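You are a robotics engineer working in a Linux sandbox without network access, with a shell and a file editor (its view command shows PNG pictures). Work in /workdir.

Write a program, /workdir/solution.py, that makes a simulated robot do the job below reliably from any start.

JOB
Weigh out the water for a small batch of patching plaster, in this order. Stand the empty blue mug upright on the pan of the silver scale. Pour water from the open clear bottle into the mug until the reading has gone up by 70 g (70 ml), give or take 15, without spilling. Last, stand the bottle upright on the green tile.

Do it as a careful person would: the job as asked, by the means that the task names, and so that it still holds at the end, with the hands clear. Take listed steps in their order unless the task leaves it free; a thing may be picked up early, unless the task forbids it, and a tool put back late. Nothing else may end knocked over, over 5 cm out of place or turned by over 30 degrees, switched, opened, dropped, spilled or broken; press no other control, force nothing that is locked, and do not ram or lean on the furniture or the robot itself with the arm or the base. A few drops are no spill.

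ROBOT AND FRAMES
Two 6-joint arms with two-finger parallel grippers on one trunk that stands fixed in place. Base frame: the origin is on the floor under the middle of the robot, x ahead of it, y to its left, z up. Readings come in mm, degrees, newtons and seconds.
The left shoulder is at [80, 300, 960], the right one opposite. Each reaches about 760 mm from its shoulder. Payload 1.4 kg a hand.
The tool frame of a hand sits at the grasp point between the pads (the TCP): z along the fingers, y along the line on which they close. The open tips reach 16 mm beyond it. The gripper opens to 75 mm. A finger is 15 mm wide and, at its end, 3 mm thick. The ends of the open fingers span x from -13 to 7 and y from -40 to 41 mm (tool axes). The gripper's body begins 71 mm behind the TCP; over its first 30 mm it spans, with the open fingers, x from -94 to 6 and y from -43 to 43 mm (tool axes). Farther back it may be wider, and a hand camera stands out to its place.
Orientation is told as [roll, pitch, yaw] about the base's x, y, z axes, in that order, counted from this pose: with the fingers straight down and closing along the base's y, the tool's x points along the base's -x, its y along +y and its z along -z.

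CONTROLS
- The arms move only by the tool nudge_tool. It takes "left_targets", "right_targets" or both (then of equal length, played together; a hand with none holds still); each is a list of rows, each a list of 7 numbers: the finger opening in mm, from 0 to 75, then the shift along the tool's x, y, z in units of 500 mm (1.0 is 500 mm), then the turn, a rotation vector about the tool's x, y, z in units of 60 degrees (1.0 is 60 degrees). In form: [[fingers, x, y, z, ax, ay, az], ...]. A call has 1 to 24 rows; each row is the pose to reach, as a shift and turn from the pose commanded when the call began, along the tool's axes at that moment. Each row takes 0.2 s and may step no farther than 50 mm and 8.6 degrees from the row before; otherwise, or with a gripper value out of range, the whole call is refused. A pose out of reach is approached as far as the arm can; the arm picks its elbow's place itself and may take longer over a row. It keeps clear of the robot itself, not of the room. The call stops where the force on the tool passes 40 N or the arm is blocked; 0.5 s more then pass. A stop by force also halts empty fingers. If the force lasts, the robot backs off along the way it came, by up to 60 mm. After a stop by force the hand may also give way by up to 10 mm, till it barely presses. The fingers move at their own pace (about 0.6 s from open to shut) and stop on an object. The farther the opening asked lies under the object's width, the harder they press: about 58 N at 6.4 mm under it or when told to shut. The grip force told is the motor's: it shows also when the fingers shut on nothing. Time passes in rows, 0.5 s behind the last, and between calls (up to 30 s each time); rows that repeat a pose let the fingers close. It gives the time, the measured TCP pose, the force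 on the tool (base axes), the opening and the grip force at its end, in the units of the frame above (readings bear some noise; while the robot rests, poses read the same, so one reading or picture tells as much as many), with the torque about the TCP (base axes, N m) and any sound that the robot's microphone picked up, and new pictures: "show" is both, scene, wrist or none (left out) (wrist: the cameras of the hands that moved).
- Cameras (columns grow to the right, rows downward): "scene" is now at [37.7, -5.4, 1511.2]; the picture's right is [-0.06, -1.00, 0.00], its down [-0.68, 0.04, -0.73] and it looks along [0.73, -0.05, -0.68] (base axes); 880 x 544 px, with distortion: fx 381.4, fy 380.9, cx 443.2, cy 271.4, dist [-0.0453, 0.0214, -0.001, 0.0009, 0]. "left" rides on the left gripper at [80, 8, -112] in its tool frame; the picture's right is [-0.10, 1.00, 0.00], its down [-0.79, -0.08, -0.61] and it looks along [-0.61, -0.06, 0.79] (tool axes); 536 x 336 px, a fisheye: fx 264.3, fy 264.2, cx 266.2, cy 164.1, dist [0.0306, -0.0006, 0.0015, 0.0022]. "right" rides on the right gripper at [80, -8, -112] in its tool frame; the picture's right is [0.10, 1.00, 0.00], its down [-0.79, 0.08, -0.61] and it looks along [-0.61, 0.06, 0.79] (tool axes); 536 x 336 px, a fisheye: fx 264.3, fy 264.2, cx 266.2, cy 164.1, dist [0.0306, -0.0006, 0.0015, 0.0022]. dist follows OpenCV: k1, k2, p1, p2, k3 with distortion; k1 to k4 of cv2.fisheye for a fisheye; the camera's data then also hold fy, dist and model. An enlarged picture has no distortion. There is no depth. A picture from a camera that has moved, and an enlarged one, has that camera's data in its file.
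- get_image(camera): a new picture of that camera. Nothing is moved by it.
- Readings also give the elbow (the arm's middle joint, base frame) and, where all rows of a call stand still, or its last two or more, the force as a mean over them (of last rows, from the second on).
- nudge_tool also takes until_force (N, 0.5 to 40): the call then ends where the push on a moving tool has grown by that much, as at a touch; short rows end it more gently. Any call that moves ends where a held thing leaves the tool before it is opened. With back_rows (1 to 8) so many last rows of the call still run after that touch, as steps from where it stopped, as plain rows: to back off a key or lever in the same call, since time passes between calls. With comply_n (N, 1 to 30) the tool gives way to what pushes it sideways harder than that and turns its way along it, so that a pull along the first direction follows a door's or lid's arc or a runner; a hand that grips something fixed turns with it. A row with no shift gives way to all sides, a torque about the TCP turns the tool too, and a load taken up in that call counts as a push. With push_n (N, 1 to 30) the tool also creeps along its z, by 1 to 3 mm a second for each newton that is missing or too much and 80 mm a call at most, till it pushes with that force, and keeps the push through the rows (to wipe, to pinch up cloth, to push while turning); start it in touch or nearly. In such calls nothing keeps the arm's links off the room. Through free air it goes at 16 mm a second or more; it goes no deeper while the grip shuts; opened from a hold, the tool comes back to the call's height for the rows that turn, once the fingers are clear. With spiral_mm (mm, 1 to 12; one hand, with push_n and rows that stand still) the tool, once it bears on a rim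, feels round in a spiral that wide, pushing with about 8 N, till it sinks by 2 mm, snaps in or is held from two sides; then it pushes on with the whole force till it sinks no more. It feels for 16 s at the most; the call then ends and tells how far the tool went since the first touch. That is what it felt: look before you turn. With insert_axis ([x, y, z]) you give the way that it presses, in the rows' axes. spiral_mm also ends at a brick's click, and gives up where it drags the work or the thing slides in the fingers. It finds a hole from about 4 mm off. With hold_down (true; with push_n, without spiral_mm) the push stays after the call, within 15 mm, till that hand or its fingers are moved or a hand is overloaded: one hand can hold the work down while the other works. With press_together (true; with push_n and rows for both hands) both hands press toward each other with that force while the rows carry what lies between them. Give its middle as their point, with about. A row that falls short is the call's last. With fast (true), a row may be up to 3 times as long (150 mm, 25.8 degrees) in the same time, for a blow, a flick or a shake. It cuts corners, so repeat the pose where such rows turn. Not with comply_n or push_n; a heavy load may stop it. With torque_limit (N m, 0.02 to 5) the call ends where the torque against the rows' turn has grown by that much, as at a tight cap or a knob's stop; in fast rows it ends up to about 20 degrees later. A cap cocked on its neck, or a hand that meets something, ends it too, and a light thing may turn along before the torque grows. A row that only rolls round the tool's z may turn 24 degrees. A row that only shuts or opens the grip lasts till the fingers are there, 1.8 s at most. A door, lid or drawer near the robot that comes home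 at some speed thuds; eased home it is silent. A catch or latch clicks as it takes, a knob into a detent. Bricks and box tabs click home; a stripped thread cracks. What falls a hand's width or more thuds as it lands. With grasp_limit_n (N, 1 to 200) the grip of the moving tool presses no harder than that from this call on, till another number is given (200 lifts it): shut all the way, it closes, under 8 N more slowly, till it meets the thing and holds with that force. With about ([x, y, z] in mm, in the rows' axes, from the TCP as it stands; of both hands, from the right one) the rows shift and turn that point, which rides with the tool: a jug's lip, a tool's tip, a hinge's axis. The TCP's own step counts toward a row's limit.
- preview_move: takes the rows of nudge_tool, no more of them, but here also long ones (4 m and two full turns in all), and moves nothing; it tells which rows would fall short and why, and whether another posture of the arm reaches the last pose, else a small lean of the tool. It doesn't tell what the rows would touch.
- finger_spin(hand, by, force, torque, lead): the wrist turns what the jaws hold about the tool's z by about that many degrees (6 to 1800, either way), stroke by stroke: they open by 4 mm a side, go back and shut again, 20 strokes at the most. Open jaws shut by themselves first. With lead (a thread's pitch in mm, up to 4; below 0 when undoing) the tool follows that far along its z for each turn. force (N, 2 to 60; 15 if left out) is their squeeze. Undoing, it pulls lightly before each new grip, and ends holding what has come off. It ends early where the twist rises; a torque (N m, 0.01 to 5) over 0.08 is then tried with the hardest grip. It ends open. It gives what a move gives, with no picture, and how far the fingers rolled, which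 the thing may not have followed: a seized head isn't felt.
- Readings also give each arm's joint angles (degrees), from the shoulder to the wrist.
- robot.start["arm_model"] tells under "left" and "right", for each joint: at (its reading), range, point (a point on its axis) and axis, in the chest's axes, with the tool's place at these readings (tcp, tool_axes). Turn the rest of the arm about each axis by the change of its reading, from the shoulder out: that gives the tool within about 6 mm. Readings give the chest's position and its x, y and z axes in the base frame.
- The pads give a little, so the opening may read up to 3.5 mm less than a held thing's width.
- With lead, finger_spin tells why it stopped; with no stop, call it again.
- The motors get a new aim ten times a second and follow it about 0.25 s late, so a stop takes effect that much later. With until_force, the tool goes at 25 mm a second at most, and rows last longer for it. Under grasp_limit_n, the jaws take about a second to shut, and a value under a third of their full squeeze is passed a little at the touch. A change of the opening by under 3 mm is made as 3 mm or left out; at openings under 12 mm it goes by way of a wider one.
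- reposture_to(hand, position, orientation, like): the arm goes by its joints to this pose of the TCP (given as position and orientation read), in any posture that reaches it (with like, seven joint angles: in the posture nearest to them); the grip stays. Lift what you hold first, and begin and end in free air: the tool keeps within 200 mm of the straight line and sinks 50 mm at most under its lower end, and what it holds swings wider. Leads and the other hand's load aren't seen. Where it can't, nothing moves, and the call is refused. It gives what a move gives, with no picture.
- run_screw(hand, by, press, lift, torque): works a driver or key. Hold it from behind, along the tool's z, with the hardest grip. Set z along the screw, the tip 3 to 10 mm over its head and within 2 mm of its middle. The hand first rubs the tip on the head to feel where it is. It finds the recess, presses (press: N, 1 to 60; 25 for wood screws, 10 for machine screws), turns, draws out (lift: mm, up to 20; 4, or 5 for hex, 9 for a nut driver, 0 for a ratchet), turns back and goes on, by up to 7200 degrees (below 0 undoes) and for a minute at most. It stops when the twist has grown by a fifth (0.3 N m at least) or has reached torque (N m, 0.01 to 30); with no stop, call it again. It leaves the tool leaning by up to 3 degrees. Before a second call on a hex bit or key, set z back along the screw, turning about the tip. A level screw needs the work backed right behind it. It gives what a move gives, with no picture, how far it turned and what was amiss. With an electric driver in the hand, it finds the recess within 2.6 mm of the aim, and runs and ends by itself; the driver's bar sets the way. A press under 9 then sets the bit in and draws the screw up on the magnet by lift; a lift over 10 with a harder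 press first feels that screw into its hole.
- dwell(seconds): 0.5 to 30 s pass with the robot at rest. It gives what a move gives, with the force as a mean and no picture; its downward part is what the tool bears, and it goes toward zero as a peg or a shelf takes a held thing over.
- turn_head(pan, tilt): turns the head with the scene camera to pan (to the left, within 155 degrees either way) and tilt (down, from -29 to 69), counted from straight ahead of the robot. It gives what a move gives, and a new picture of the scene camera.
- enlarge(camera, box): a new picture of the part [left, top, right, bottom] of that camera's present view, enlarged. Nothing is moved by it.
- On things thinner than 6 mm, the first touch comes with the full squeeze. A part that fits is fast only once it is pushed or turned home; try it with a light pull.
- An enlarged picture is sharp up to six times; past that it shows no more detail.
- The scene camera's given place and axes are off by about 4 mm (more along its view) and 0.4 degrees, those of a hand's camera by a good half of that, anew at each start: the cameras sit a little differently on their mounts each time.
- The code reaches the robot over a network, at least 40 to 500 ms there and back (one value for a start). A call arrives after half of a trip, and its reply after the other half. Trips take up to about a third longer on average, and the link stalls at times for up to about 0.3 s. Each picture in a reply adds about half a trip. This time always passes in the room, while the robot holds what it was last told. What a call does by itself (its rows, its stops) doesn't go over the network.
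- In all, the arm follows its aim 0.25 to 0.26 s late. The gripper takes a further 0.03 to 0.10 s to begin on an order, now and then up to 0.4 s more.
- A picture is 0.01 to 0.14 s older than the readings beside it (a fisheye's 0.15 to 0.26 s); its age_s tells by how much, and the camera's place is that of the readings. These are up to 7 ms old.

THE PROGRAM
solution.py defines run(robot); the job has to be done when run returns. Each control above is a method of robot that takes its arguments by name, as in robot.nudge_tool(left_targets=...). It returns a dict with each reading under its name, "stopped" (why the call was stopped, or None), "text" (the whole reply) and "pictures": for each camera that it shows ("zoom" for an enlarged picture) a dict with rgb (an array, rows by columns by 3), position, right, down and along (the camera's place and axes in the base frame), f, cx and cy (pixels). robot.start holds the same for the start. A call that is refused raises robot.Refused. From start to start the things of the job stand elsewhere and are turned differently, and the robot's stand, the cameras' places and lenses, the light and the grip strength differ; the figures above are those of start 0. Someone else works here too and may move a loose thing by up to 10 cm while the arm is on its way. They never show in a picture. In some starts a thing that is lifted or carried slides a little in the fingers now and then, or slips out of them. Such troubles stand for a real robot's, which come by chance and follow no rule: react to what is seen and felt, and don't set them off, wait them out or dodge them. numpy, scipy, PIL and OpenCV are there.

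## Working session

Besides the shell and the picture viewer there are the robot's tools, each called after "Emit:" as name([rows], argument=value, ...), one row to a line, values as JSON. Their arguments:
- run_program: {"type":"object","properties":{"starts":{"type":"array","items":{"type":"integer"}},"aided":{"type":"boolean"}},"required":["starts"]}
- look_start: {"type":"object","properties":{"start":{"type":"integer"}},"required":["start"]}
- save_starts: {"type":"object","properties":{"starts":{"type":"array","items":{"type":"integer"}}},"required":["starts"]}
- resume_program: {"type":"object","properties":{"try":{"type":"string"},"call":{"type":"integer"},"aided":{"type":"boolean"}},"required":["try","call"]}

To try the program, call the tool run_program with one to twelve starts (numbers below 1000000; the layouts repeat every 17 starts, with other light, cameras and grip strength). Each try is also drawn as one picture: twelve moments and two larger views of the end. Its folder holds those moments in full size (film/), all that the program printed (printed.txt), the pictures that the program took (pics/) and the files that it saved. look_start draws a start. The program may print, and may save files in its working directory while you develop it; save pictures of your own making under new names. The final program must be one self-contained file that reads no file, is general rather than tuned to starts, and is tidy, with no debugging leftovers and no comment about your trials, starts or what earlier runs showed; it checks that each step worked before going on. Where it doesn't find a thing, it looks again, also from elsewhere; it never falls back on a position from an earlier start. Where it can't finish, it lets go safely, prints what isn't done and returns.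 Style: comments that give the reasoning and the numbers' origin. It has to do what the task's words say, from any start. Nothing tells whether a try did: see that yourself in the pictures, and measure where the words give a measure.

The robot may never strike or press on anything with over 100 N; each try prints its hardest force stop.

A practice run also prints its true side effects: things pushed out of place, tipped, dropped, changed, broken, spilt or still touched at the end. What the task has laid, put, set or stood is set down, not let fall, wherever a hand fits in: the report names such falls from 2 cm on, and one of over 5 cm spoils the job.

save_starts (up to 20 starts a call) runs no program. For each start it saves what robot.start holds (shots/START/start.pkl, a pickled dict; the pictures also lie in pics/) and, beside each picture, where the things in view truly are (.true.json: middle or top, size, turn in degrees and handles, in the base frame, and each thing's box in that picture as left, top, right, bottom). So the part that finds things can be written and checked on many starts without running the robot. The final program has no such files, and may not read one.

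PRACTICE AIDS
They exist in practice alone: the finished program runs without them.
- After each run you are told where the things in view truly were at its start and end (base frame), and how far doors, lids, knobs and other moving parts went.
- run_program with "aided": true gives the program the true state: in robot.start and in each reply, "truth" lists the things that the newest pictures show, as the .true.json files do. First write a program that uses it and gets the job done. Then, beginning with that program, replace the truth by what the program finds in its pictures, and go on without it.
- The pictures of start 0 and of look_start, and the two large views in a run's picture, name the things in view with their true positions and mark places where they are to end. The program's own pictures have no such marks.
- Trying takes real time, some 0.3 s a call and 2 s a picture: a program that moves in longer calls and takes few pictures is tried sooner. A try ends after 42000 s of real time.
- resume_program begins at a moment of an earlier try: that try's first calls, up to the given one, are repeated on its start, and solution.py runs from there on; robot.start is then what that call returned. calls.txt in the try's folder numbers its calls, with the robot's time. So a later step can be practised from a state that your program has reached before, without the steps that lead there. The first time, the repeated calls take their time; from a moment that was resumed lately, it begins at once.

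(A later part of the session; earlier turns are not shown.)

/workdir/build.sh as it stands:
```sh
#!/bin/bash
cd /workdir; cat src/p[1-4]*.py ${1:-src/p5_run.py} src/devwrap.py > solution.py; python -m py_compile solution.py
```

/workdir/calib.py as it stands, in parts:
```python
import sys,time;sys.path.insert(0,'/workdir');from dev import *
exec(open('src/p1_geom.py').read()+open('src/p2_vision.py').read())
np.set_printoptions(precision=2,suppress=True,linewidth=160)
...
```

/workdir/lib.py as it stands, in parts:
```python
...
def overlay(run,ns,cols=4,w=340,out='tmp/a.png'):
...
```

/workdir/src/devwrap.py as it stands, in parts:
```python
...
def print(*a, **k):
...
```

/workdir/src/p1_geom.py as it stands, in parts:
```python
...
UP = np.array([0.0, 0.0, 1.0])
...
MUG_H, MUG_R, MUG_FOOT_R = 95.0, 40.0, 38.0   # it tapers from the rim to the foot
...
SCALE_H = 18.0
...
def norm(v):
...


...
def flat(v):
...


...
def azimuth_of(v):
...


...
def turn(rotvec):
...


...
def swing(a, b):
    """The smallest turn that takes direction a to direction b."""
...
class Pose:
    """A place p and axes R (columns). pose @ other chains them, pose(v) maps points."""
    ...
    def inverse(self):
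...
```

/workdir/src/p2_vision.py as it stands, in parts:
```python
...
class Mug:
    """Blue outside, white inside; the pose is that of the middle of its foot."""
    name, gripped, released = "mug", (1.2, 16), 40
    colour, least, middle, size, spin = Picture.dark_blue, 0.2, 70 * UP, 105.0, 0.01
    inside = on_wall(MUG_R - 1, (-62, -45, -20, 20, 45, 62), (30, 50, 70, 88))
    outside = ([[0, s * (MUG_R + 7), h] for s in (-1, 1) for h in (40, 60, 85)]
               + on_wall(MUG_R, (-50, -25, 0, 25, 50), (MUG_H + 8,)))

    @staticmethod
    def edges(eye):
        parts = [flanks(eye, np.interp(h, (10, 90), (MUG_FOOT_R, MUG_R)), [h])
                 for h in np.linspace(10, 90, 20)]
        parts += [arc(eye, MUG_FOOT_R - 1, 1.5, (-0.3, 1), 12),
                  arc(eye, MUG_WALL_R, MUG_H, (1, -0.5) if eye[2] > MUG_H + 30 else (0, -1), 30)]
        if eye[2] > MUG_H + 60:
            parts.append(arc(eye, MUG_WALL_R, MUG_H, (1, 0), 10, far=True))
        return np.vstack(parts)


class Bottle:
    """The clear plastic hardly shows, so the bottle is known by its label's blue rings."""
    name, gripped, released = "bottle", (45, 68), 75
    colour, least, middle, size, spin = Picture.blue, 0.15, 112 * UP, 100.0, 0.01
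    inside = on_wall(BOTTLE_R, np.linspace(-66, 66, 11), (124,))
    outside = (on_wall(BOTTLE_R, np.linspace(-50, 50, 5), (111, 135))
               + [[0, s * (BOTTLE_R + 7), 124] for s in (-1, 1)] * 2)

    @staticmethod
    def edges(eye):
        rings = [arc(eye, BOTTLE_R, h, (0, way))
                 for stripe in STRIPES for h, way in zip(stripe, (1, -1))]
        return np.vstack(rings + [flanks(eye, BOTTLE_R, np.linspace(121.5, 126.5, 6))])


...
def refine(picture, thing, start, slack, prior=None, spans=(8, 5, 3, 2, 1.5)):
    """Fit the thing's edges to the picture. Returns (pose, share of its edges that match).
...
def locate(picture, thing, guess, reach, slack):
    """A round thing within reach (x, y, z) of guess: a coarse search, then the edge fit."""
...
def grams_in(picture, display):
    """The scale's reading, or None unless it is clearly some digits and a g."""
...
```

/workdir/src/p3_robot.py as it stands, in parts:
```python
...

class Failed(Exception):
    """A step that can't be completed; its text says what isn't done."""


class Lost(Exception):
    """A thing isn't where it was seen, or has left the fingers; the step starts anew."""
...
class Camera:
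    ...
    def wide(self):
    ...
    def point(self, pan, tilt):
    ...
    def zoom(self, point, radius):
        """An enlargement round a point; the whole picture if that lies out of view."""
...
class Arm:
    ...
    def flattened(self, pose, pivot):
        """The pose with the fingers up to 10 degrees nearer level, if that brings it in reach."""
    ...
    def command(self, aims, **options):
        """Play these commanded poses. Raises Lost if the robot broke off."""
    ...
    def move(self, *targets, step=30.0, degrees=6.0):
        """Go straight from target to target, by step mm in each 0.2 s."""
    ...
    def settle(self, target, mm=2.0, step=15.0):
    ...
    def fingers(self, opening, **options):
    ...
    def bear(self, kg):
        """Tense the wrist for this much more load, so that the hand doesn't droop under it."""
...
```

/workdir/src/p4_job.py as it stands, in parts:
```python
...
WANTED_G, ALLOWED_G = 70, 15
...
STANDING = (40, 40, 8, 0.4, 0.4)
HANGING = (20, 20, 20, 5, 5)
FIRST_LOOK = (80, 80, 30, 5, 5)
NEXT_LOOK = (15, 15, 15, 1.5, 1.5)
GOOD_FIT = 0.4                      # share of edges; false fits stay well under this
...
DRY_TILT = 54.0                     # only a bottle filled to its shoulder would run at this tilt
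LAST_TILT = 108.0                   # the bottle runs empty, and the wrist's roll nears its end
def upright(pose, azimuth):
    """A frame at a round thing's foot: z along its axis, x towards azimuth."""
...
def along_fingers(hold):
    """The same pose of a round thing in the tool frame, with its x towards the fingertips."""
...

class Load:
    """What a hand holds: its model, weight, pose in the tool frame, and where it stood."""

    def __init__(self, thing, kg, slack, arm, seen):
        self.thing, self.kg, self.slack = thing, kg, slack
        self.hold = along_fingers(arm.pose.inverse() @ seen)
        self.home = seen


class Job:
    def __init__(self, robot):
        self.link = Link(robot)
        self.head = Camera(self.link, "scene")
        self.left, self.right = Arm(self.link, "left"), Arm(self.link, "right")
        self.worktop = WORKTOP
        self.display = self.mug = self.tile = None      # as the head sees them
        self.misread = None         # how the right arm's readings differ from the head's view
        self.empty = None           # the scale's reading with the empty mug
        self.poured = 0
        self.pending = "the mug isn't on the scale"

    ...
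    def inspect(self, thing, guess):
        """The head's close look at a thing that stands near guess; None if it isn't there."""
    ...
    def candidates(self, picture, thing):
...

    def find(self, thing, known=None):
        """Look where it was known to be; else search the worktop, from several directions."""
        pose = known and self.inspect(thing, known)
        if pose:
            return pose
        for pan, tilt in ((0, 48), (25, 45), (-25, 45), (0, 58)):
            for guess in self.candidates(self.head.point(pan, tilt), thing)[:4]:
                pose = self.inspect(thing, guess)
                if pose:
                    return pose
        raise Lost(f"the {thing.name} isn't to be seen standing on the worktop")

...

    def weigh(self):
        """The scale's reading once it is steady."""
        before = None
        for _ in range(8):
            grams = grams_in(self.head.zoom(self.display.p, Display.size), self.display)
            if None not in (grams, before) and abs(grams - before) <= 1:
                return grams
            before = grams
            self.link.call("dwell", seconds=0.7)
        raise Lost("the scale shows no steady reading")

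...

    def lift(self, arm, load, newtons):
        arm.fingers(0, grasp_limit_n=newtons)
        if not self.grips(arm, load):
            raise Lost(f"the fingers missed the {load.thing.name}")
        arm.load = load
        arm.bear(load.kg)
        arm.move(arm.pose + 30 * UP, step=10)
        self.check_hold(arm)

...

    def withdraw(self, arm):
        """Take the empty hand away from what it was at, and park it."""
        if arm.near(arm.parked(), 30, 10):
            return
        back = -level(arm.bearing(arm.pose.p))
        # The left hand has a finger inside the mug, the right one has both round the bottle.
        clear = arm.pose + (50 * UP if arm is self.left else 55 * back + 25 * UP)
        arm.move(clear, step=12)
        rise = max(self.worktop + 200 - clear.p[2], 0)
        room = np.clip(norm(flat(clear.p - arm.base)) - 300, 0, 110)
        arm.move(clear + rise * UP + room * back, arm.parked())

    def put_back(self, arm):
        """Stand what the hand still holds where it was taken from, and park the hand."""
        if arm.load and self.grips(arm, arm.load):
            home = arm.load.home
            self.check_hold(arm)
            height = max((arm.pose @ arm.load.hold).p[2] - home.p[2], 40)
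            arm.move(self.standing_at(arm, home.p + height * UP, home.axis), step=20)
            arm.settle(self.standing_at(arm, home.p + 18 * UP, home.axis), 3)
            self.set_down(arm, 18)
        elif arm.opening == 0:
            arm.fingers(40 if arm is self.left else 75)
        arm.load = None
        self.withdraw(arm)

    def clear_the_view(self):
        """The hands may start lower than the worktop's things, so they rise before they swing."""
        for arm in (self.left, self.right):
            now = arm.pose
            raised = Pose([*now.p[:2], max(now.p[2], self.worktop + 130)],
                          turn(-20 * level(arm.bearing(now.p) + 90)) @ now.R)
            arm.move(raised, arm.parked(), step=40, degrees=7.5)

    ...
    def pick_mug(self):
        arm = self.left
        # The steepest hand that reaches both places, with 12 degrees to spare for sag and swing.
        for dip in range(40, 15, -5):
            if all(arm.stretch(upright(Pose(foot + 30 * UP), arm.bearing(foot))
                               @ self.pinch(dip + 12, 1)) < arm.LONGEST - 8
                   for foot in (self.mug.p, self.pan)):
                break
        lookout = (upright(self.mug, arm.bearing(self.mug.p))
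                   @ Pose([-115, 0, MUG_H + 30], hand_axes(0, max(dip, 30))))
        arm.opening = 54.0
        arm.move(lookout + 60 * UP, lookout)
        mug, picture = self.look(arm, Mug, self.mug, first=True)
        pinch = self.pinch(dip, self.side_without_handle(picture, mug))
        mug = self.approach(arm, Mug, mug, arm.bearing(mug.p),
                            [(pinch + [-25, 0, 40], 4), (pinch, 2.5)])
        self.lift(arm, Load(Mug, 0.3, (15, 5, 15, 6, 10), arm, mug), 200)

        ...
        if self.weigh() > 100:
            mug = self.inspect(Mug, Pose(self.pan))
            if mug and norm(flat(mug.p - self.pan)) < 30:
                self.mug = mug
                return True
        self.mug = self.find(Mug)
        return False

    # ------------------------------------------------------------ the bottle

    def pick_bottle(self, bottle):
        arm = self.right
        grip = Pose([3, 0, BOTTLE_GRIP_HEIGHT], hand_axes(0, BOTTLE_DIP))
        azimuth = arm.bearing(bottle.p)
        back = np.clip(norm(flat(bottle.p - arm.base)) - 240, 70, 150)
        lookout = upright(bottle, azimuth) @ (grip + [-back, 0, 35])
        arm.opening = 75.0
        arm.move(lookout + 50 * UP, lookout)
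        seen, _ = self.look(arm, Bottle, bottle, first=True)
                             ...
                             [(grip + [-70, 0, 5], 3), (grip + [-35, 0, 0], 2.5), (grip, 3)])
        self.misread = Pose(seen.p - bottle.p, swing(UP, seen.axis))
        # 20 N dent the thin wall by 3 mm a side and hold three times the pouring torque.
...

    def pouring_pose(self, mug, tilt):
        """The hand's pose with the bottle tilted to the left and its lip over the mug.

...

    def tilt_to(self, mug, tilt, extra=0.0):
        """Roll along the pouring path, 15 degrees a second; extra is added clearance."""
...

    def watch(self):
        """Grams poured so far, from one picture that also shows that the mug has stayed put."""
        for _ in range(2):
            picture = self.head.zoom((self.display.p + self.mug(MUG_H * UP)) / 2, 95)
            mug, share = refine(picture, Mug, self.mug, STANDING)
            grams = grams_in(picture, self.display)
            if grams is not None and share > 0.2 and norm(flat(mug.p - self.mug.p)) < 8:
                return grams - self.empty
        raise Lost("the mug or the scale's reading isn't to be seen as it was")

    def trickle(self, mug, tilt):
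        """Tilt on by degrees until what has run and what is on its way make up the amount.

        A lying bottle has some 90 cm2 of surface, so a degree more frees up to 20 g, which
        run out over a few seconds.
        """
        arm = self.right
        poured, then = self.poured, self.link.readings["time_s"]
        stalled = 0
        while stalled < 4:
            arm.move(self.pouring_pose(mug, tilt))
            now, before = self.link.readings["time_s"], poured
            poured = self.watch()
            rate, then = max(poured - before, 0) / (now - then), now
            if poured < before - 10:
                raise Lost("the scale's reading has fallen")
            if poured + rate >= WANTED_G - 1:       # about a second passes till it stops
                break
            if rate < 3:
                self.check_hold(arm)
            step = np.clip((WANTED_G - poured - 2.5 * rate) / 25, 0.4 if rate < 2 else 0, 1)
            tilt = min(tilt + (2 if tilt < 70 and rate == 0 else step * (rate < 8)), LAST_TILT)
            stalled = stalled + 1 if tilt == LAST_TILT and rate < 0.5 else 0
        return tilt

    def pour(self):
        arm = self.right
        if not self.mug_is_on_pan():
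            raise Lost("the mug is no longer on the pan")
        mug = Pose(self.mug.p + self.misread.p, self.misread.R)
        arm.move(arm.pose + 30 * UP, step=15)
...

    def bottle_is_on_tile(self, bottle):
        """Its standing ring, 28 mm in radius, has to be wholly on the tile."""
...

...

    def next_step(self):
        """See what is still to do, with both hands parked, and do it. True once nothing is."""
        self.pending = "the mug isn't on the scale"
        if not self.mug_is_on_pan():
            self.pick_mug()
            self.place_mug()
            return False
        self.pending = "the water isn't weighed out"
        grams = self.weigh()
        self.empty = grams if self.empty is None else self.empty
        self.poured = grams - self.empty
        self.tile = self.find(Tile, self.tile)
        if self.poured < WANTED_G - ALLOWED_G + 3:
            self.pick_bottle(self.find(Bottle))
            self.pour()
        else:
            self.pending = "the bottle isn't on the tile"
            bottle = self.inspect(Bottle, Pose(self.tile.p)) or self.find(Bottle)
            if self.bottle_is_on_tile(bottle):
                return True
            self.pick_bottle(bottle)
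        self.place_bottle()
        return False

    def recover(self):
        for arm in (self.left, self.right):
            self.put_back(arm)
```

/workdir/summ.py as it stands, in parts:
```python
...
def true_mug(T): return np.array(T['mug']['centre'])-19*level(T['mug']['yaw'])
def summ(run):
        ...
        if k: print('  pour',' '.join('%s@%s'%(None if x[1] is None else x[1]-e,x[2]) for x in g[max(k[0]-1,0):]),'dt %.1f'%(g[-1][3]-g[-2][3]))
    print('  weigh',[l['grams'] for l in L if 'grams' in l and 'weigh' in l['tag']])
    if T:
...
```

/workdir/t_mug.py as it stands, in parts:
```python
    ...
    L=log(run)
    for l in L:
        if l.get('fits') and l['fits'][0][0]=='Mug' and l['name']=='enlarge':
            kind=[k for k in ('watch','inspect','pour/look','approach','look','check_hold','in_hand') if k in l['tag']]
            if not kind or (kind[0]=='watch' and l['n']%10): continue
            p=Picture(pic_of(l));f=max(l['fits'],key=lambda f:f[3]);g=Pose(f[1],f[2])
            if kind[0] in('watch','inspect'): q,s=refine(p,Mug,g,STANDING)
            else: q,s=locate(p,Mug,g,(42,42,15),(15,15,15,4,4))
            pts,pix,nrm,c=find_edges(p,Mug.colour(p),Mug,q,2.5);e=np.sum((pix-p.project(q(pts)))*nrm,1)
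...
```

```bash
cd /workdir && python - <<'E'
import re
s=open('src/p4_job.py').read()
def sub(start,end,new):
    global s
    i=s.index(start);j=s.index(end,i) if end else len(s)
    s=s[:i]+new+s[j:]
s=s.replace("HANGING = (20, 20, 20, 5, 5)\nFIRST_LOOK = (80, 80, 30, 5, 5)\n","FIRST_LOOK = (30, 30, 30, 5, 5)\n")
sub('class Load:','class Job:','''class Load:
    """What a hand holds. It was taken from home, which the head had placed at seen_by_head."""

    def __init__(self, arm, thing, home, seen_by_head):
        self.arm, self.thing, self.home = arm, thing, home
        self.hold = along_fingers(arm.pose.inverse() @ home)        # in the tool frame
        self.misread = home.p - seen_by_head.p

    def stand(self, foot):
        """A truly upright frame at foot, in line with the arm, as the arm would read it."""
        bearing = self.arm.bearing(foot)
        up = turn(UP * (bearing - self.arm.bearing(self.home.p))) @ self.home.axis
        return upright(Pose(foot, swing(UP, up)), bearing)

    def hand_for(self, foot):
        return self.arm.flattened(self.stand(foot) @ self.hold.inverse(), foot)


''')
s=s.replace("""        self.misread = None         # how the right arm's readings differ from the head's view
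""","")
s=s.replace("""        self.poured = 0
""","""        self.poured, self.drained = 0, False
""")
sub('    def find(self','    def weigh(','''    def spot(self, picture, thing):
        poses = (self.inspect(thing, guess) for guess in self.candidates(picture, thing)[:4])
        return next(filter(None, poses), None)

    def find(self, thing, known=None):
        """Look where it was known to be; else search the worktop, from several directions."""
        pose = known and self.inspect(thing, known)
        for pan, tilt in ((0, 48), (25, 45), (-25, 45), (0, 58)):
            pose = pose or self.spot(self.head.point(pan, tilt), thing)
        if not pose:
            raise Lost(f"the {thing.name} isn't to be seen standing on the worktop")
        return pose

    def keep_track(self, thing, known):
        """The same with an arm over it: a thing that shows nowhere else is still under that."""
        return self.inspect(thing, known) or self.spot(self.head.wide(), thing) or known

    def look(self, arm, thing, guess, first=False):
        """The thing as the hand's camera sees it, which is how it lies to the fingers.

        The head's and the hand's views differ by up to 15 mm across and 25 mm in height, and
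        one look from the next by a few mm. Any more, and someone has moved the thing.
        """
        slack, rise, jump = (FIRST_LOOK, 36, 24) if first else (NEXT_LOOK, 15, 13)
        picture = arm.camera.zoom(guess(thing.middle), (1.0 if first else 0.8) * thing.size)
        pose, share = locate(picture, thing, guess, (42, 42, rise), slack)
        if share < GOOD_FIT or norm(flat(pose(thing.middle) - guess(thing.middle))) > jump:
            raise Lost(f"the {thing.name} isn't where it was seen")
        return pose, picture

''')
sub('    def lift(','    def withdraw(','''    def lift(self, load):
        arm = load.arm
        arm.fingers(0, grasp_limit_n=load.thing.squeeze)
        if not self.grips(load):
            raise Lost(f"the fingers missed the {load.thing.name}")
        arm.load = load
        arm.bear(load.thing.kg)
        arm.move(arm.pose + 30 * UP, step=10)
        self.check_hold(load)

    @staticmethod
    def grips(load):
        narrowest, widest = load.thing.gripped
        return narrowest < load.arm.width < widest

    def check_hold(self, load):
        """See how the load lies in the fingers now, for it may have slid; gives its pose."""
        hand, thing = load.arm.pose, load.thing
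        if not self.grips(load):
            raise Lost(f"the {thing.name} has left the fingers")
        guess = hand @ load.hold
        picture = load.arm.camera.zoom(guess(thing.middle), 0.75 * thing.size)
        pose, share = refine(picture, thing, guess, thing.play)
        if share < 0.6:
            pose, share = max((pose, share), locate(picture, thing, guess, (30, 30, 36), thing.play),
                              key=lambda fit: fit[1])
        if share > GOOD_FIT:
            load.hold = along_fingers(hand.inverse() @ pose)
        return hand @ load.hold

    def place(self, load, whither):
        """Stand the load on the point that whither() gives, as the arm reads it, and let go.

        It travels level, 30 mm over that point or at its present height: 18 mm for the
        scale's edge would be the least, and a short fall does least harm if it slips.
        """
        arm, gap = load.arm, 18
        for _ in range(4):
            target, foot = whither(), self.check_hold(load).p
            if norm(flat(foot - target)) < 15:
                break
            height = max(foot[2], target[2] + 30) * UP
            arm.move(load.hand_for(flat(foot) + height), load.hand_for(flat(target) + height),
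                     step=20)
        for _ in range(3):
            arm.settle(load.hand_for(target + gap * UP), 2.5)
            error = self.check_hold(load).p - (target + gap * UP)
            if norm(error) < 5:
                break
        self.set_down(load, gap + error[2])
        self.withdraw(arm)

    @staticmethod
    def set_down(load, gap):
        """Lower the load by about gap, until the hand no longer follows, and let go of it.

        Friction hides so light a touch in the force, but the soft wrist shows it in the height.
        """
        arm = load.arm
        expected, short = arm.pose.p[2] - gap, 0
        for _ in range(int(gap / 4) + 14):
            before = arm.pose.p[2]
            arm.command([arm.aim - 2 * UP, arm.aim - 4 * UP])
            short = short + 1 if before - arm.pose.p[2] < 1.6 else 0
            if short >= (2 if arm.pose.p[2] < expected + 8 else 5):
                break
        arm.bear(-0.7 * load.thing.kg)
        arm.fingers(load.thing.released)
        arm.load = None

''')
sub('    def put_back(','    def clear_the_view(','''    def stand_by(self):
        """Stand what a hand still holds where it was taken from, and park both hands."""
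        for arm, opening in ((self.left, Mug.released), (self.right, Bottle.released)):
            if arm.load and self.grips(arm.load):
                home = arm.load.home.p
                self.place(arm.load, lambda: home)
            elif arm.opening == 0:
                arm.fingers(opening)
            arm.load = None
            self.withdraw(arm)

''')
sub('        self.lift(arm, Load(Mug','    # ------------------------------------------------------------ the bottle','''        self.lift(Load(arm, Mug, mug, self.mug))

    def place_mug(self):
        def pan():
            self.display = self.keep_track(Display, self.display)
            return self.pan + self.left.load.misread

        self.place(self.left.load, pan)

    def mug_is_on_pan(self):
        """The pan is 140 mm wide, so the mug's foot is wholly on it up to 30 mm off its middle."""
        self.display = self.find(Display, self.display)
        self.worktop = self.display.p[2] - SCALE_H
        self.mug = self.find(Mug, Pose(self.pan))
        return norm(flat(self.mug.p - self.pan)) < 30

''')
sub('        self.misread = Pose(seen.p','    def pouring_pose(','''        self.lift(Load(arm, DentedBottle, seen, bottle))

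''')
sub('    def watch(','    def bottle_is_on_tile(','''    def watch(self):
        """Grams poured so far, from one picture that also shows that the mug has stayed put."""
        picture = self.head.zoom((self.display.p + self.mug(MUG_H * UP)) / 2, 95)
        mug, share = refine(picture, Mug, self.mug, STANDING)
        if share < 0.25 or norm(flat(mug.p - self.mug.p)) > 10:
            raise Lost("the mug isn't where it stood")
        grams = grams_in(picture, self.display)
        return None if grams is None else grams - self.empty

    def trickle(self, mug, tilt):
        """Tilt on by degrees until the amount is reached or the reading is in doubt.

        A lying bottle has some 90 cm2 of surface, so a degree more frees up to 20 g, which
        run out over two or three seconds.
        """
        arm = self.right
        poured, then, stalled = self.poured, self.link.readings["time_s"], 0
        while stalled < 4:
            arm.move(self.pouring_pose(mug, tilt))
            before, poured = poured, self.watch()
            if poured is None:                      # the digits blur as they change
                poured = self.watch()
            if poured is None or poured < before - 10:
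                break
            period = self.link.readings["time_s"] - then
            rate, then = max(poured - before, 0) / period, then + period
            # Half a period to the next reading, and the link's delay, which lengthens the period.
            if poured + rate * (period - 0.5) >= WANTED_G:
                break
            if rate < 3:
                self.check_hold(arm.load)
            step = np.clip((WANTED_G - poured - 2.5 * rate) / 25, 0.4 if rate < 2 else 0, 1)
            tilt = min(tilt + (2 if tilt < 74 and rate < 1 else step * (rate < 8)), LAST_TILT)
            stalled = stalled + 1 if tilt == LAST_TILT and rate < 0.5 else 0
        self.drained = stalled > 0
        return tilt

    def pour(self):
        arm, load = self.right, self.right.load
        self.display = self.keep_track(Display, self.display)
        self.mug = self.keep_track(Mug, self.mug)
        if norm(flat(self.mug.p - self.pan)) > 35:
            raise Lost("the mug is no longer on the pan")
        mug = load.stand(self.mug.p + load.misread)
        arm.move(arm.pose + 30 * UP, step=15)
        arm.move(self.pouring_pose(mug, 0) + 15 * UP, step=20)
        self.check_hold(load)
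        try:
            # From here on the hand's camera sees the mug, and so tells where the lip really is.
            self.tilt_to(mug, DRY_TILT, 15)
            mug, _ = self.look(arm, Mug, mug, first=True)
            self.check_hold(load)
            arm.settle(self.pouring_pose(mug, DRY_TILT), 4)
            mug, _ = self.look(arm, Mug, mug)
            tilt = DRY_TILT
            for _ in range(5):
                tilt = self.trickle(mug, tilt)
                tilt = max(tilt - 8, DRY_TILT)
                self.tilt_to(mug, tilt)
                self.poured = self.weigh() - self.empty
                if self.poured > WANTED_G - 8 or self.poured < -10 or self.drained:
                    break
        finally:
            if self.grips(load):
                self.tilt_to(mug, DRY_TILT)         # the last drops still fall into the mug
                self.tilt_to(mug, 0, 15)

    def place_bottle(self):
        def tile():
            self.tile = self.keep_track(Tile, self.tile)
            return self.tile.p + self.right.load.misread

        self.place(self.right.load, tile)

''')
sub('    def next_step(',None,'''    def next_step(self):
        """See what is still to do, with both hands parked, and do it. False once nothing is."""
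        self.pending = "the mug isn't on the scale"
        if not self.mug_is_on_pan():
            self.pick_mug()
            self.place_mug()
            return True
        self.pending = "the water isn't weighed out"
        grams = self.weigh()
        self.empty = grams if self.empty is None else self.empty
        self.poured = grams - self.empty
        self.tile = self.find(Tile, self.tile)
        if self.poured < WANTED_G - ALLOWED_G + 3 and not self.drained:
            self.pick_bottle(self.find(Bottle))
            self.pour()
        else:
            self.pending = "the bottle isn't on the tile"
            bottle = self.find(Bottle, Pose(self.tile.p))
            if self.bottle_is_on_tile(bottle):
                right = abs(self.poured - WANTED_G) <= ALLOWED_G
                self.pending = None if right else f"the mug holds {self.poured} g of water"
                return False
            self.pick_bottle(bottle)
        self.place_bottle()
        return True


''')
open('src/p4_job.py','w').write(s)
s=open('src/p2_vision.py').read()
s=s.replace('''    name, gripped, released = "mug", (1.2, 16), 40
''','''    name, kg, squeeze, gripped, released = "mug", 0.3, 200, (1.2, 16), 40
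    play = (15, 5, 15, 6, 10)
''')
s=s.replace('''    name, gripped, released = "bottle", (45, 68), 75
''','''    name, kg, squeeze, gripped, released = "bottle", 0.2, 20, (45, 68), 75
    play = (4, 3, 20, 3, 6)
''')
open('src/p2_vision.py','w').write(s)
s=open('src/p3_robot.py').read()
s=s.replace('''class Failed(Exception):
    """A step that can't be completed; its text says what isn't done."""


''','')
open('src/p3_robot.py','w').write(s)
E
cat > src/p5_run.py <<'E'
def run(robot):
    job = Job(robot)
    steps = [job.clear_the_view] + 12 * [job.next_step]
    for step in steps:
        try:
            if step() is False:
                break
        except (Lost, robot.Refused) as trouble:
            print(f"Looking afresh, because {trouble}.")
            for _ in range(3):
                with suppress(Lost, robot.Refused):
                    job.stand_by()
                    break
    print(f"Not done: {job.pending}." if job.pending else f"Done: {job.poured} g of water.")


E
sed -i '1i from contextlib import suppress\n' src/p1_geom.py; ./build.sh; python - <<'E'
s=open('/workdir/summ.py').read()
s=s.replace("    print('  weigh'","""    lips=[]
    for l in L:
        if 'watch' in l['tag'] and l['truth'] and l['truth']['water bottle']['tilt']>86:
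            m=true_mug(l['truth']);b=l['truth']['water bottle'];c=turn(-UP*azimuth_of(m-[0,-300,0]))@(np.array(b['centre'])-m);t=np.radians(b['tilt'])
            lips.append(c+[0,96*np.sin(t)+13*np.cos(t),96*np.cos(t)-13*np.sin(t)-47.5])
    if lips: print('  lip',np.mean(lips,0),'range',np.ptp(lips,axis=0))
    print('  weigh'""")
open('/workdir/summ.py','w').write(s)
E
python summ.py runs/007_* | grep lip
```

```text
  lip [ 11.  -12.5  47.4] range [1.2 2.4 4.4]
  lip [  6.8 -12.9  46.3] range [0.6 1.8 2.7]
  lip [  3.9 -12.8  44.7] range [0.9 3.  6. ]
```

Emit:
run_program(starts=[1,3,4,5,7], aided=true)

```text
start 1: the program ran to its end; ended at 252 s after 254 calls; force stops 0; side effects: none; picture: runs/008_start1/film.png
truly, at the start (base frame, mm): mug middle [540.0, 207.0, 942.0], turned 155.0 degrees; tint scale pan top [638.0, 0.0, 913.0], turned -90.0 degrees; water bottle middle [675.0, -290.0, 991.0], turned 28.0 degrees; wall tile middle [499.0, -287.0, 899.0], turned -98.0 degrees; water bottle cap middle [600.0, -300.0, 901.0], turned -90.0 degrees; small mixing paddle middle [597.0, -450.0, 908.0], turned -90.0 degrees; tint scale tare button middle [534.0, -55.0, 914.0], slid to -0.0 (shut 0.0, open 2.0); tint scale middle [620.0, 0.0, 904.0], turned -90.0 degrees; proud black screw middle [820.0, -360.0, 948.0], slid to 0.0 (shut 0.0, open 21.0); proud brass screw middle [820.0, -430.0, 948.0], slid to 0.0 (shut 0.0, open 21.0)
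truly, at the end (base frame, mm): mug middle [628.0, 3.0, 960.0], turned 139.0 degrees; tint scale pan top [638.0, 0.0, 913.0], turned -90.0 degrees; water bottle middle [504.0, -287.0, 999.0], turned 27.0 degrees; wall tile middle [499.0, -287.0, 899.0], turned -98.0 degrees; small mixing paddle middle [597.0, -450.0, 908.0], turned -90.0 degrees
truly, parts that move: tint scale tare button slides from 0 (shut) to 2 (open) mm: -0 at the start, -0 to -0 on the way, -0 at the end; proud black screw slides from 0 (shut) to 21 (open) mm: 0 at the start, 0 to 0 on the way, 0 at the end; proud brass screw slides from 0 (shut) to 21 (open) mm: 0 at the start, 0 to 0 on the way, 0 at the end; middle worktop cabinet drawer slides from 0 (shut) to 439 (open) mm: 0 at the start, 0 to 0 on the way, 0 at the end; moisture meter switch slides from 0 (shut) to 14 (open) mm: 0 at the start, 0 to 0 on the way, 0 at the end; sunk screw slides from 0 (shut) to 21 (open) mm: 18.9 at the start, 18.9 to 18.9 on the way, 18.9 at the end; right worktop cabinet top drawer slides from 0 (shut) to 439 (open) mm: 0 at the start, 0 to 0 on the way, 0 at the end; cordless drill direction switch slides from 0 (shut) to 14 (open) mm: 0 at the start, 0 to 0 on the way, 0 at the end
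Looking afresh, because row 1 steps farther than a row can; nothing moved.
Done: 67 g of water.

start 3: the program ran to its end; ended at 266 s after 236 calls; force stops 0; side effects: none; picture: runs/008_start3/film.png
truly, at the start (base frame, mm): mug middle [403.0, 272.0, 942.0], turned 115.0 degrees; tint scale pan top [538.0, 47.0, 913.0], turned -90.0 degrees; water bottle middle [529.0, -112.0, 991.0], turned 70.0 degrees; wall tile middle [408.0, -150.0, 899.0], turned 68.0 degrees; water bottle cap middle [500.0, -253.0, 901.0], turned -90.0 degrees; small mixing paddle middle [497.0, -403.0, 908.0], turned -90.0 degrees; tint scale tare button middle [434.0, -8.0, 914.0], slid to -0.0 (shut 0.0, open 2.0); tint scale middle [520.0, 47.0, 904.0], turned -90.0 degrees; proud black screw middle [720.0, -310.0, 948.0], slid to 0.0 (shut 0.0, open 21.0); proud brass screw middle [720.0, -380.0, 948.0], slid to 0.0 (shut 0.0, open 21.0); right worktop cabinet top drawer middle [644.0, -570.0, 774.0], slid to 0.0 (shut 0.0, open 439.0)
truly, at the end (base frame, mm): mug middle [540.0, 54.0, 960.0], turned 96.0 degrees; tint scale pan top [538.0, 47.0, 913.0], turned -90.0 degrees; water bottle middle [409.0, -150.0, 999.0], turned 74.0 degrees; wall tile middle [408.0, -150.0, 899.0], turned 68.0 degrees; small mixing paddle middle [497.0, -403.0, 908.0], turned -90.0 degrees; water bottle cap middle [500.0, -253.0, 901.0], turned -90.0 degrees
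truly, parts that move: tint scale tare button slides from 0 (shut) to 2 (open) mm: -0 at the start, -0 to -0 on the way, -0 at the end; proud black screw slides from 0 (shut) to 21 (open) mm: 0 at the start, 0 to 0 on the way, 0 at the end; proud brass screw slides from 0 (shut) to 21 (open) mm: 0 at the start, 0 to 0 on the way, 0 at the end; right worktop cabinet top drawer slides from 0 (shut) to 439 (open) mm: 0 at the start, 0 to 0 on the way, 0 at the end; middle worktop cabinet drawer slides from 0 (shut) to 439 (open) mm: 0 at the start, 0 to 0 on the way, 0 at the end; moisture meter switch slides from 0 (shut) to 14 (open) mm: 0 at the start, 0 to 0 on the way, 0 at the end
Looking afresh, because the mug isn't where it was seen.
Done: 67 g of water.

start 4: the program ran to its end; ended at 188 s after 220 calls; force stops 0; side effects: none; picture: runs/008_start4/film.png
truly, at the start (base frame, mm): mug middle [556.0, 229.0, 942.0], turned 87.0 degrees; tint scale pan top [638.0, 14.0, 913.0], turned -90.0 degrees; water bottle middle [699.0, -151.0, 991.0], turned 20.0 degrees; wall tile middle [520.0, -176.0, 899.0], turned -90.0 degrees; water bottle cap middle [600.0, -286.0, 901.0], turned -90.0 degrees; small mixing paddle middle [597.0, -436.0, 908.0], turned -90.0 degrees; tint scale tare button middle [534.0, -41.0, 914.0], slid to -0.0 (shut 0.0, open 2.0); tint scale middle [620.0, 14.0, 904.0], turned -90.0 degrees; right worktop cabinet top drawer middle [744.0, -520.0, 774.0], slid to 0.0 (shut 0.0, open 439.0); middle worktop cabinet drawer middle [744.0, 85.0, 774.0], slid to 0.0 (shut 0.0, open 439.0)
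truly, at the end (base frame, mm): mug middle [647.0, 22.0, 960.0], turned 58.0 degrees; tint scale pan top [638.0, 14.0, 913.0], turned -90.0 degrees; water bottle middle [520.0, -169.0, 999.0], turned 23.0 degrees; wall tile middle [520.0, -176.0, 899.0], turned -90.0 degrees; small mixing paddle middle [597.0, -436.0, 908.0], turned -90.0 degrees
truly, parts that move: tint scale tare button slides from 0 (shut) to 2 (open) mm: -0 at the start, -0 to -0 on the way, -0 at the end; right worktop cabinet top drawer slides from 0 (shut) to 439 (open) mm: 0 at the start, 0 to 0 on the way, 0 at the end; middle worktop cabinet drawer slides from 0 (shut) to 439 (open) mm: 0 at the start, 0 to 0 on the way, 0 at the end; proud black screw slides from 0 (shut) to 21 (open) mm: 0 at the start, 0 to 0 on the way, 0 at the end; proud brass screw slides from 0 (shut) to 21 (open) mm: 0 at the start, 0 to 0 on the way, 0 at the end; moisture meter switch slides from 0 (shut) to 14 (open) mm: 0 at the start, 0 to 0 on the way, 0 at the end
Done: 67 g of water.

start 5: the program ran to its end; ended at 233 s after 222 calls; force stops 0; side effects: none; picture: runs/008_start5/film.png
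truly, at the start (base frame, mm): mug middle [552.0, 299.0, 942.0], turned 65.0 degrees; tint scale pan top [573.0, 0.0, 913.0], turned -90.0 degrees; water bottle middle [579.0, -221.0, 991.0], turned 93.0 degrees; wall tile middle [423.0, -209.0, 899.0], turned -96.0 degrees; water bottle cap middle [535.0, -300.0, 901.0], turned -90.0 degrees; small mixing paddle middle [532.0, -450.0, 908.0], turned -90.0 degrees; tint scale tare button middle [469.0, -55.0, 914.0], slid to -0.0 (shut 0.0, open 2.0); tint scale middle [555.0, 0.0, 904.0], turned -90.0 degrees; proud black screw middle [720.0, -310.0, 948.0], slid to 0.0 (shut 0.0, open 21.0); proud brass screw middle [720.0, -380.0, 948.0], slid to 0.0 (shut 0.0, open 21.0); middle worktop cabinet drawer middle [644.0, 35.0, 774.0], slid to 0.0 (shut 0.0, open 439.0); filled drywall patch middle [750.0, 270.0, 901.0], turned -86.0 degrees; right worktop cabinet top drawer middle [644.0, -570.0, 774.0], slid to 0.0 (shut 0.0, open 439.0)
truly, at the end (base frame, mm): mug middle [594.0, 21.0, 960.0], turned 40.0 degrees; tint scale pan top [573.0, 0.0, 913.0], turned -90.0 degrees; water bottle middle [425.0, -210.0, 999.0], turned 97.0 degrees; wall tile middle [423.0, -209.0, 899.0], turned -96.0 degrees; small mixing paddle middle [532.0, -450.0, 908.0], turned -90.0 degrees; water bottle cap middle [535.0, -300.0, 901.0], turned -90.0 degrees
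truly, parts that move: tint scale tare button slides from 0 (shut) to 2 (open) mm: -0 at the start, -0 to -0 on the way, -0 at the end; proud black screw slides from 0 (shut) to 21 (open) mm: 0 at the start, 0 to 0 on the way, 0 at the end; proud brass screw slides from 0 (shut) to 21 (open) mm: 0 at the start, 0 to 0 on the way, 0 at the end; middle worktop cabinet drawer slides from 0 (shut) to 439 (open) mm: 0 at the start, 0 to 0 on the way, 0 at the end; right worktop cabinet top drawer slides from 0 (shut) to 439 (open) mm: 0 at the start, 0 to 0 on the way, 0 at the end; moisture meter switch slides from 0 (shut) to 14 (open) mm: 0 at the start, 0 to 0 on the way, 0 at the end; sunk screw slides from 0 (shut) to 21 (open) mm: 18.9 at the start, 18.9 to 18.9 on the way, 18.9 at the end; cordless drill direction switch slides from 0 (shut) to 14 (open) mm: 0 at the start, 0 to 0 on the way, 0 at the end
Done: 65 g of water.

start 7: the program ran to its end; ended at 219 s after 263 calls; force stops 0; side effects: none; picture: runs/008_start7/film.png
truly, at the start (base frame, mm): mug middle [586.0, 342.0, 942.0], turned -21.0 degrees; tint scale pan top [576.0, 50.0, 913.0], turned -90.0 degrees; water bottle middle [629.0, -121.0, 991.0], turned -110.0 degrees; wall tile middle [414.0, -209.0, 899.0], turned 83.0 degrees; water bottle cap middle [538.0, -250.0, 901.0], turned -90.0 degrees; small mixing paddle middle [535.0, -400.0, 908.0], turned -90.0 degrees; tint scale tare button middle [472.0, -5.0, 914.0], slid to -0.0 (shut 0.0, open 2.0); tint scale middle [558.0, 50.0, 904.0], turned -90.0 degrees; right worktop cabinet top drawer middle [644.0, -520.0, 774.0], slid to 0.0 (shut 0.0, open 439.0); middle worktop cabinet drawer middle [644.0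, 85.0, 774.0], slid to 0.0 (shut 0.0, open 439.0); proud brass screw middle [720.0, -330.0, 948.0], slid to 0.0 (shut 0.0, open 21.0); proud black screw middle [720.0, -260.0, 948.0], slid to 0.0 (shut 0.0, open 21.0); filled drywall patch middle [750.0, 320.0, 901.0], turned -86.0 degrees
truly, at the end (base frame, mm): mug middle [592.0, 30.0, 960.0], turned -54.0 degrees; tint scale pan top [576.0, 50.0, 913.0], turned -90.0 degrees; water bottle middle [412.0, -214.0, 999.0], turned -112.0 degrees; wall tile middle [414.0, -209.0, 899.0], turned 83.0 degrees; small mixing paddle middle [535.0, -400.0, 908.0], turned -90.0 degrees; water bottle cap middle [538.0, -250.0, 901.0], turned -90.0 degrees
truly, parts that move: tint scale tare button slides from 0 (shut) to 2 (open) mm: -0 at the start, -0 to -0 on the way, -0 at the end; right worktop cabinet top drawer slides from 0 (shut) to 439 (open) mm: 0 at the start, 0 to 0 on the way, 0 at the end; middle worktop cabinet drawer slides from 0 (shut) to 439 (open) mm: 0 at the start, 0 to 0 on the way, 0 at the end; proud brass screw slides from 0 (shut) to 21 (open) mm: 0 at the start, 0 to 0 on the way, 0 at the end; proud black screw slides from 0 (shut) to 21 (open) mm: 0 at the start, 0 to 0 on the way, 0 at the end; left worktop cabinet top drawer slides from 0 (shut) to 439 (open) mm: 0 at the start, 0 to 0 on the way, 0 at the end; moisture meter switch slides from 0 (shut) to 14 (open) mm: 0 at the start, 0 to 0 on the way, 0 at the end
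Looking afresh, because the bottle isn't where it was seen.
Done: 69 g of water.
```

```bash
cd /workdir
python summ.py runs/008_* | cut -c1-220; for s in 1 3 7; do grep -B4 -m1 PRINT runs/008_start$s/dev.txt | cut -c1-190; done
```

```text
== runs/008_start1 t 250.9 calls 252 ['Looking afresh, because row 1 steps farther than a row can; nothing moved.', 'Done: 67 g of water.']
  stops []
  pour 0@90 3@91 13@92 22@93 35@95 45@95 53@95 57@95 61@95 66@95 69@95 dt 1.3
  lip [12.8 -3.6 46.4] range [1.3 2.4 7.7]
  weigh [300, 300, 300, 300, 367, 367, 367, 367]
  mug-pan [ 4.3 -9.5] bottle-tile [ -0.7   5.  100. ]
== runs/008_start3 t 264.4 calls 236 ["Looking afresh, because the mug isn't where it was seen.", 'Done: 67 g of water.']
  stops []
  pour 0@90 3@91 14@92 23@93 35@95 47@95 56@95 64@95 69@95 dt 1.7
  lip [  1.1 -14.6  49.2] range [2.2 2.4 5.7]
  weigh [300, 300, 368, 367, 367, 367]
  mug-pan [  4.  -11.9] bottle-tile [  0.4  -0.9 100. ]
== runs/008_start4 t 187.5 calls 220 ['Done: 67 g of water.']
  stops []
  pour 0@91 8@92 17@93 28@94 37@94 43@94 49@94 54@95 61@95 65@95 69@95 dt 1.1
  lip [  4.  -14.7  48.5] range [1.3 0.8 4.3]
  weigh [300, 300, 367, 367, 367, 367]
  mug-pan [-1.1 -8.1] bottle-tile [ -7.   0. 100.]
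== runs/008_start5 t 231.7 calls 222 ['Done: 65 g of water.']
  stops []
  pour 0@90 6@92 17@93 30@94 40@94 48@94 53@94 59@95 66@95 dt 1.4
  lip [ -1.1 -15.9  48.1] range [0.9 1.9 5.3]
  weigh [300, 300, 365, 365, 365, 365]
  mug-pan [6.4 8.8] bottle-tile [  0.8   2.1 100. ]
== runs/008_start7 t 218.1 calls 263 ["Looking afresh, because the bottle isn't where it was seen.", 'Done: 69 g of water.']
  stops []
  pour 0@90 1@91 11@92 15@92 20@93 29@94 40@94 47@94 51@94 55@94 57@95 61@95 66@96 70@96 dt 1.0
  lip [  7.6 -10.1  44.9] range [1.9 2.4 6.3]
  weigh [300, 300, 300, 300, 398, 369, 369, 369, 369]
  mug-pan [ 4.8 -4.6] bottle-tile [ -5.2   1.4 100. ]
68 t 86.5 next_step/pour/move r 3 [ 694.1 -288.9 1029.6] F [-0.5 -0.3 -3.3] w 56.8 26.7 q [74.  0. 86.  4.]
69 t 89.8 next_step/pour/move r 13 [ 688.2 -123.6 1122. ] F [6.6 0.8 1.3] w 55.3 16.5 q [28. 33. 75. -1.]
    70 pour/check_hold/zoom DentedBottle [ 681.3 -119.  1029.4] axis [ 1.8 -3.6] tilt 4.0 q 0.00 err [-1.7  2.  37.2] truetilt 16
    70 pour/check_hold/zoom DentedBottle [ 705.9 -104.6  998.2] axis [-11.5 -10.2] tilt 15.6 q 0.94 err [0.6 5.3 2.7] truetilt 16
PRINT Looking afresh, because row 1 steps farther than a row can; nothing moved.
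10 t 20.0 next_step/pick_mug/approach/settle/move l 10 [393.8 222.2 991.1] F [-3.3  3.1 -3.4] w 54.0 0.0 q [130.  19.  95.   6.]
11 t 21.0 next_step/pick_mug/approach/settle/move l 1 [399.7 217.1 998.6] F [-1.4  0.5 -0.6] w 54.0 0.1 q [128.  19.  95.   6.]
12 t 22.3 next_step/pick_mug/approach/settle/move l 1 [400.1 218.3 998.6] F [-2.3  1.4 -3.1] w 54.0 0.1 q [128.  19.  96.   6.]
    13 pick_mug/approach/look/zoom Mug [409.6 259.2 882.1] axis [4.3 0. ] tilt 4.3 q 0.78 err [  2.1   4.5 -12.5] truetilt 0
PRINT Looking afresh, because the mug isn't where it was seen.
    69 pick_bottle/approach/look/zoom Bottle [ 633.6 -116.9  912.7] axis [-4.  -0.7] tilt 4.1 q 0.47 err [-2.1  2.9 17.5] truetilt 0
70 t 78.8 next_step/pick_bottle/approach/settle/move r 1 [ 629.4 -116.7  999.6] F [-8.8 -3.2 -1.3] w 75.0 0.1 q [ 96. -17.  89.  -1.]
71 t 79.7 next_step/pick_bottle/approach/settle/move r 1 [ 631.6 -117.8 1003.5] F [-1.6 -0.2 -1. ] w 75.0 0.0 q [ 95. -17.  90.  -1.]
    72 pick_bottle/approach/look/zoom Bottle [677.8 -95.6 915.7] axis [-4.1 -0.8] tilt 4.2 q 0.13 err [41.9 24.1 20.4] truetilt 0
PRINT Looking afresh, because the bottle isn't where it was seen.
```

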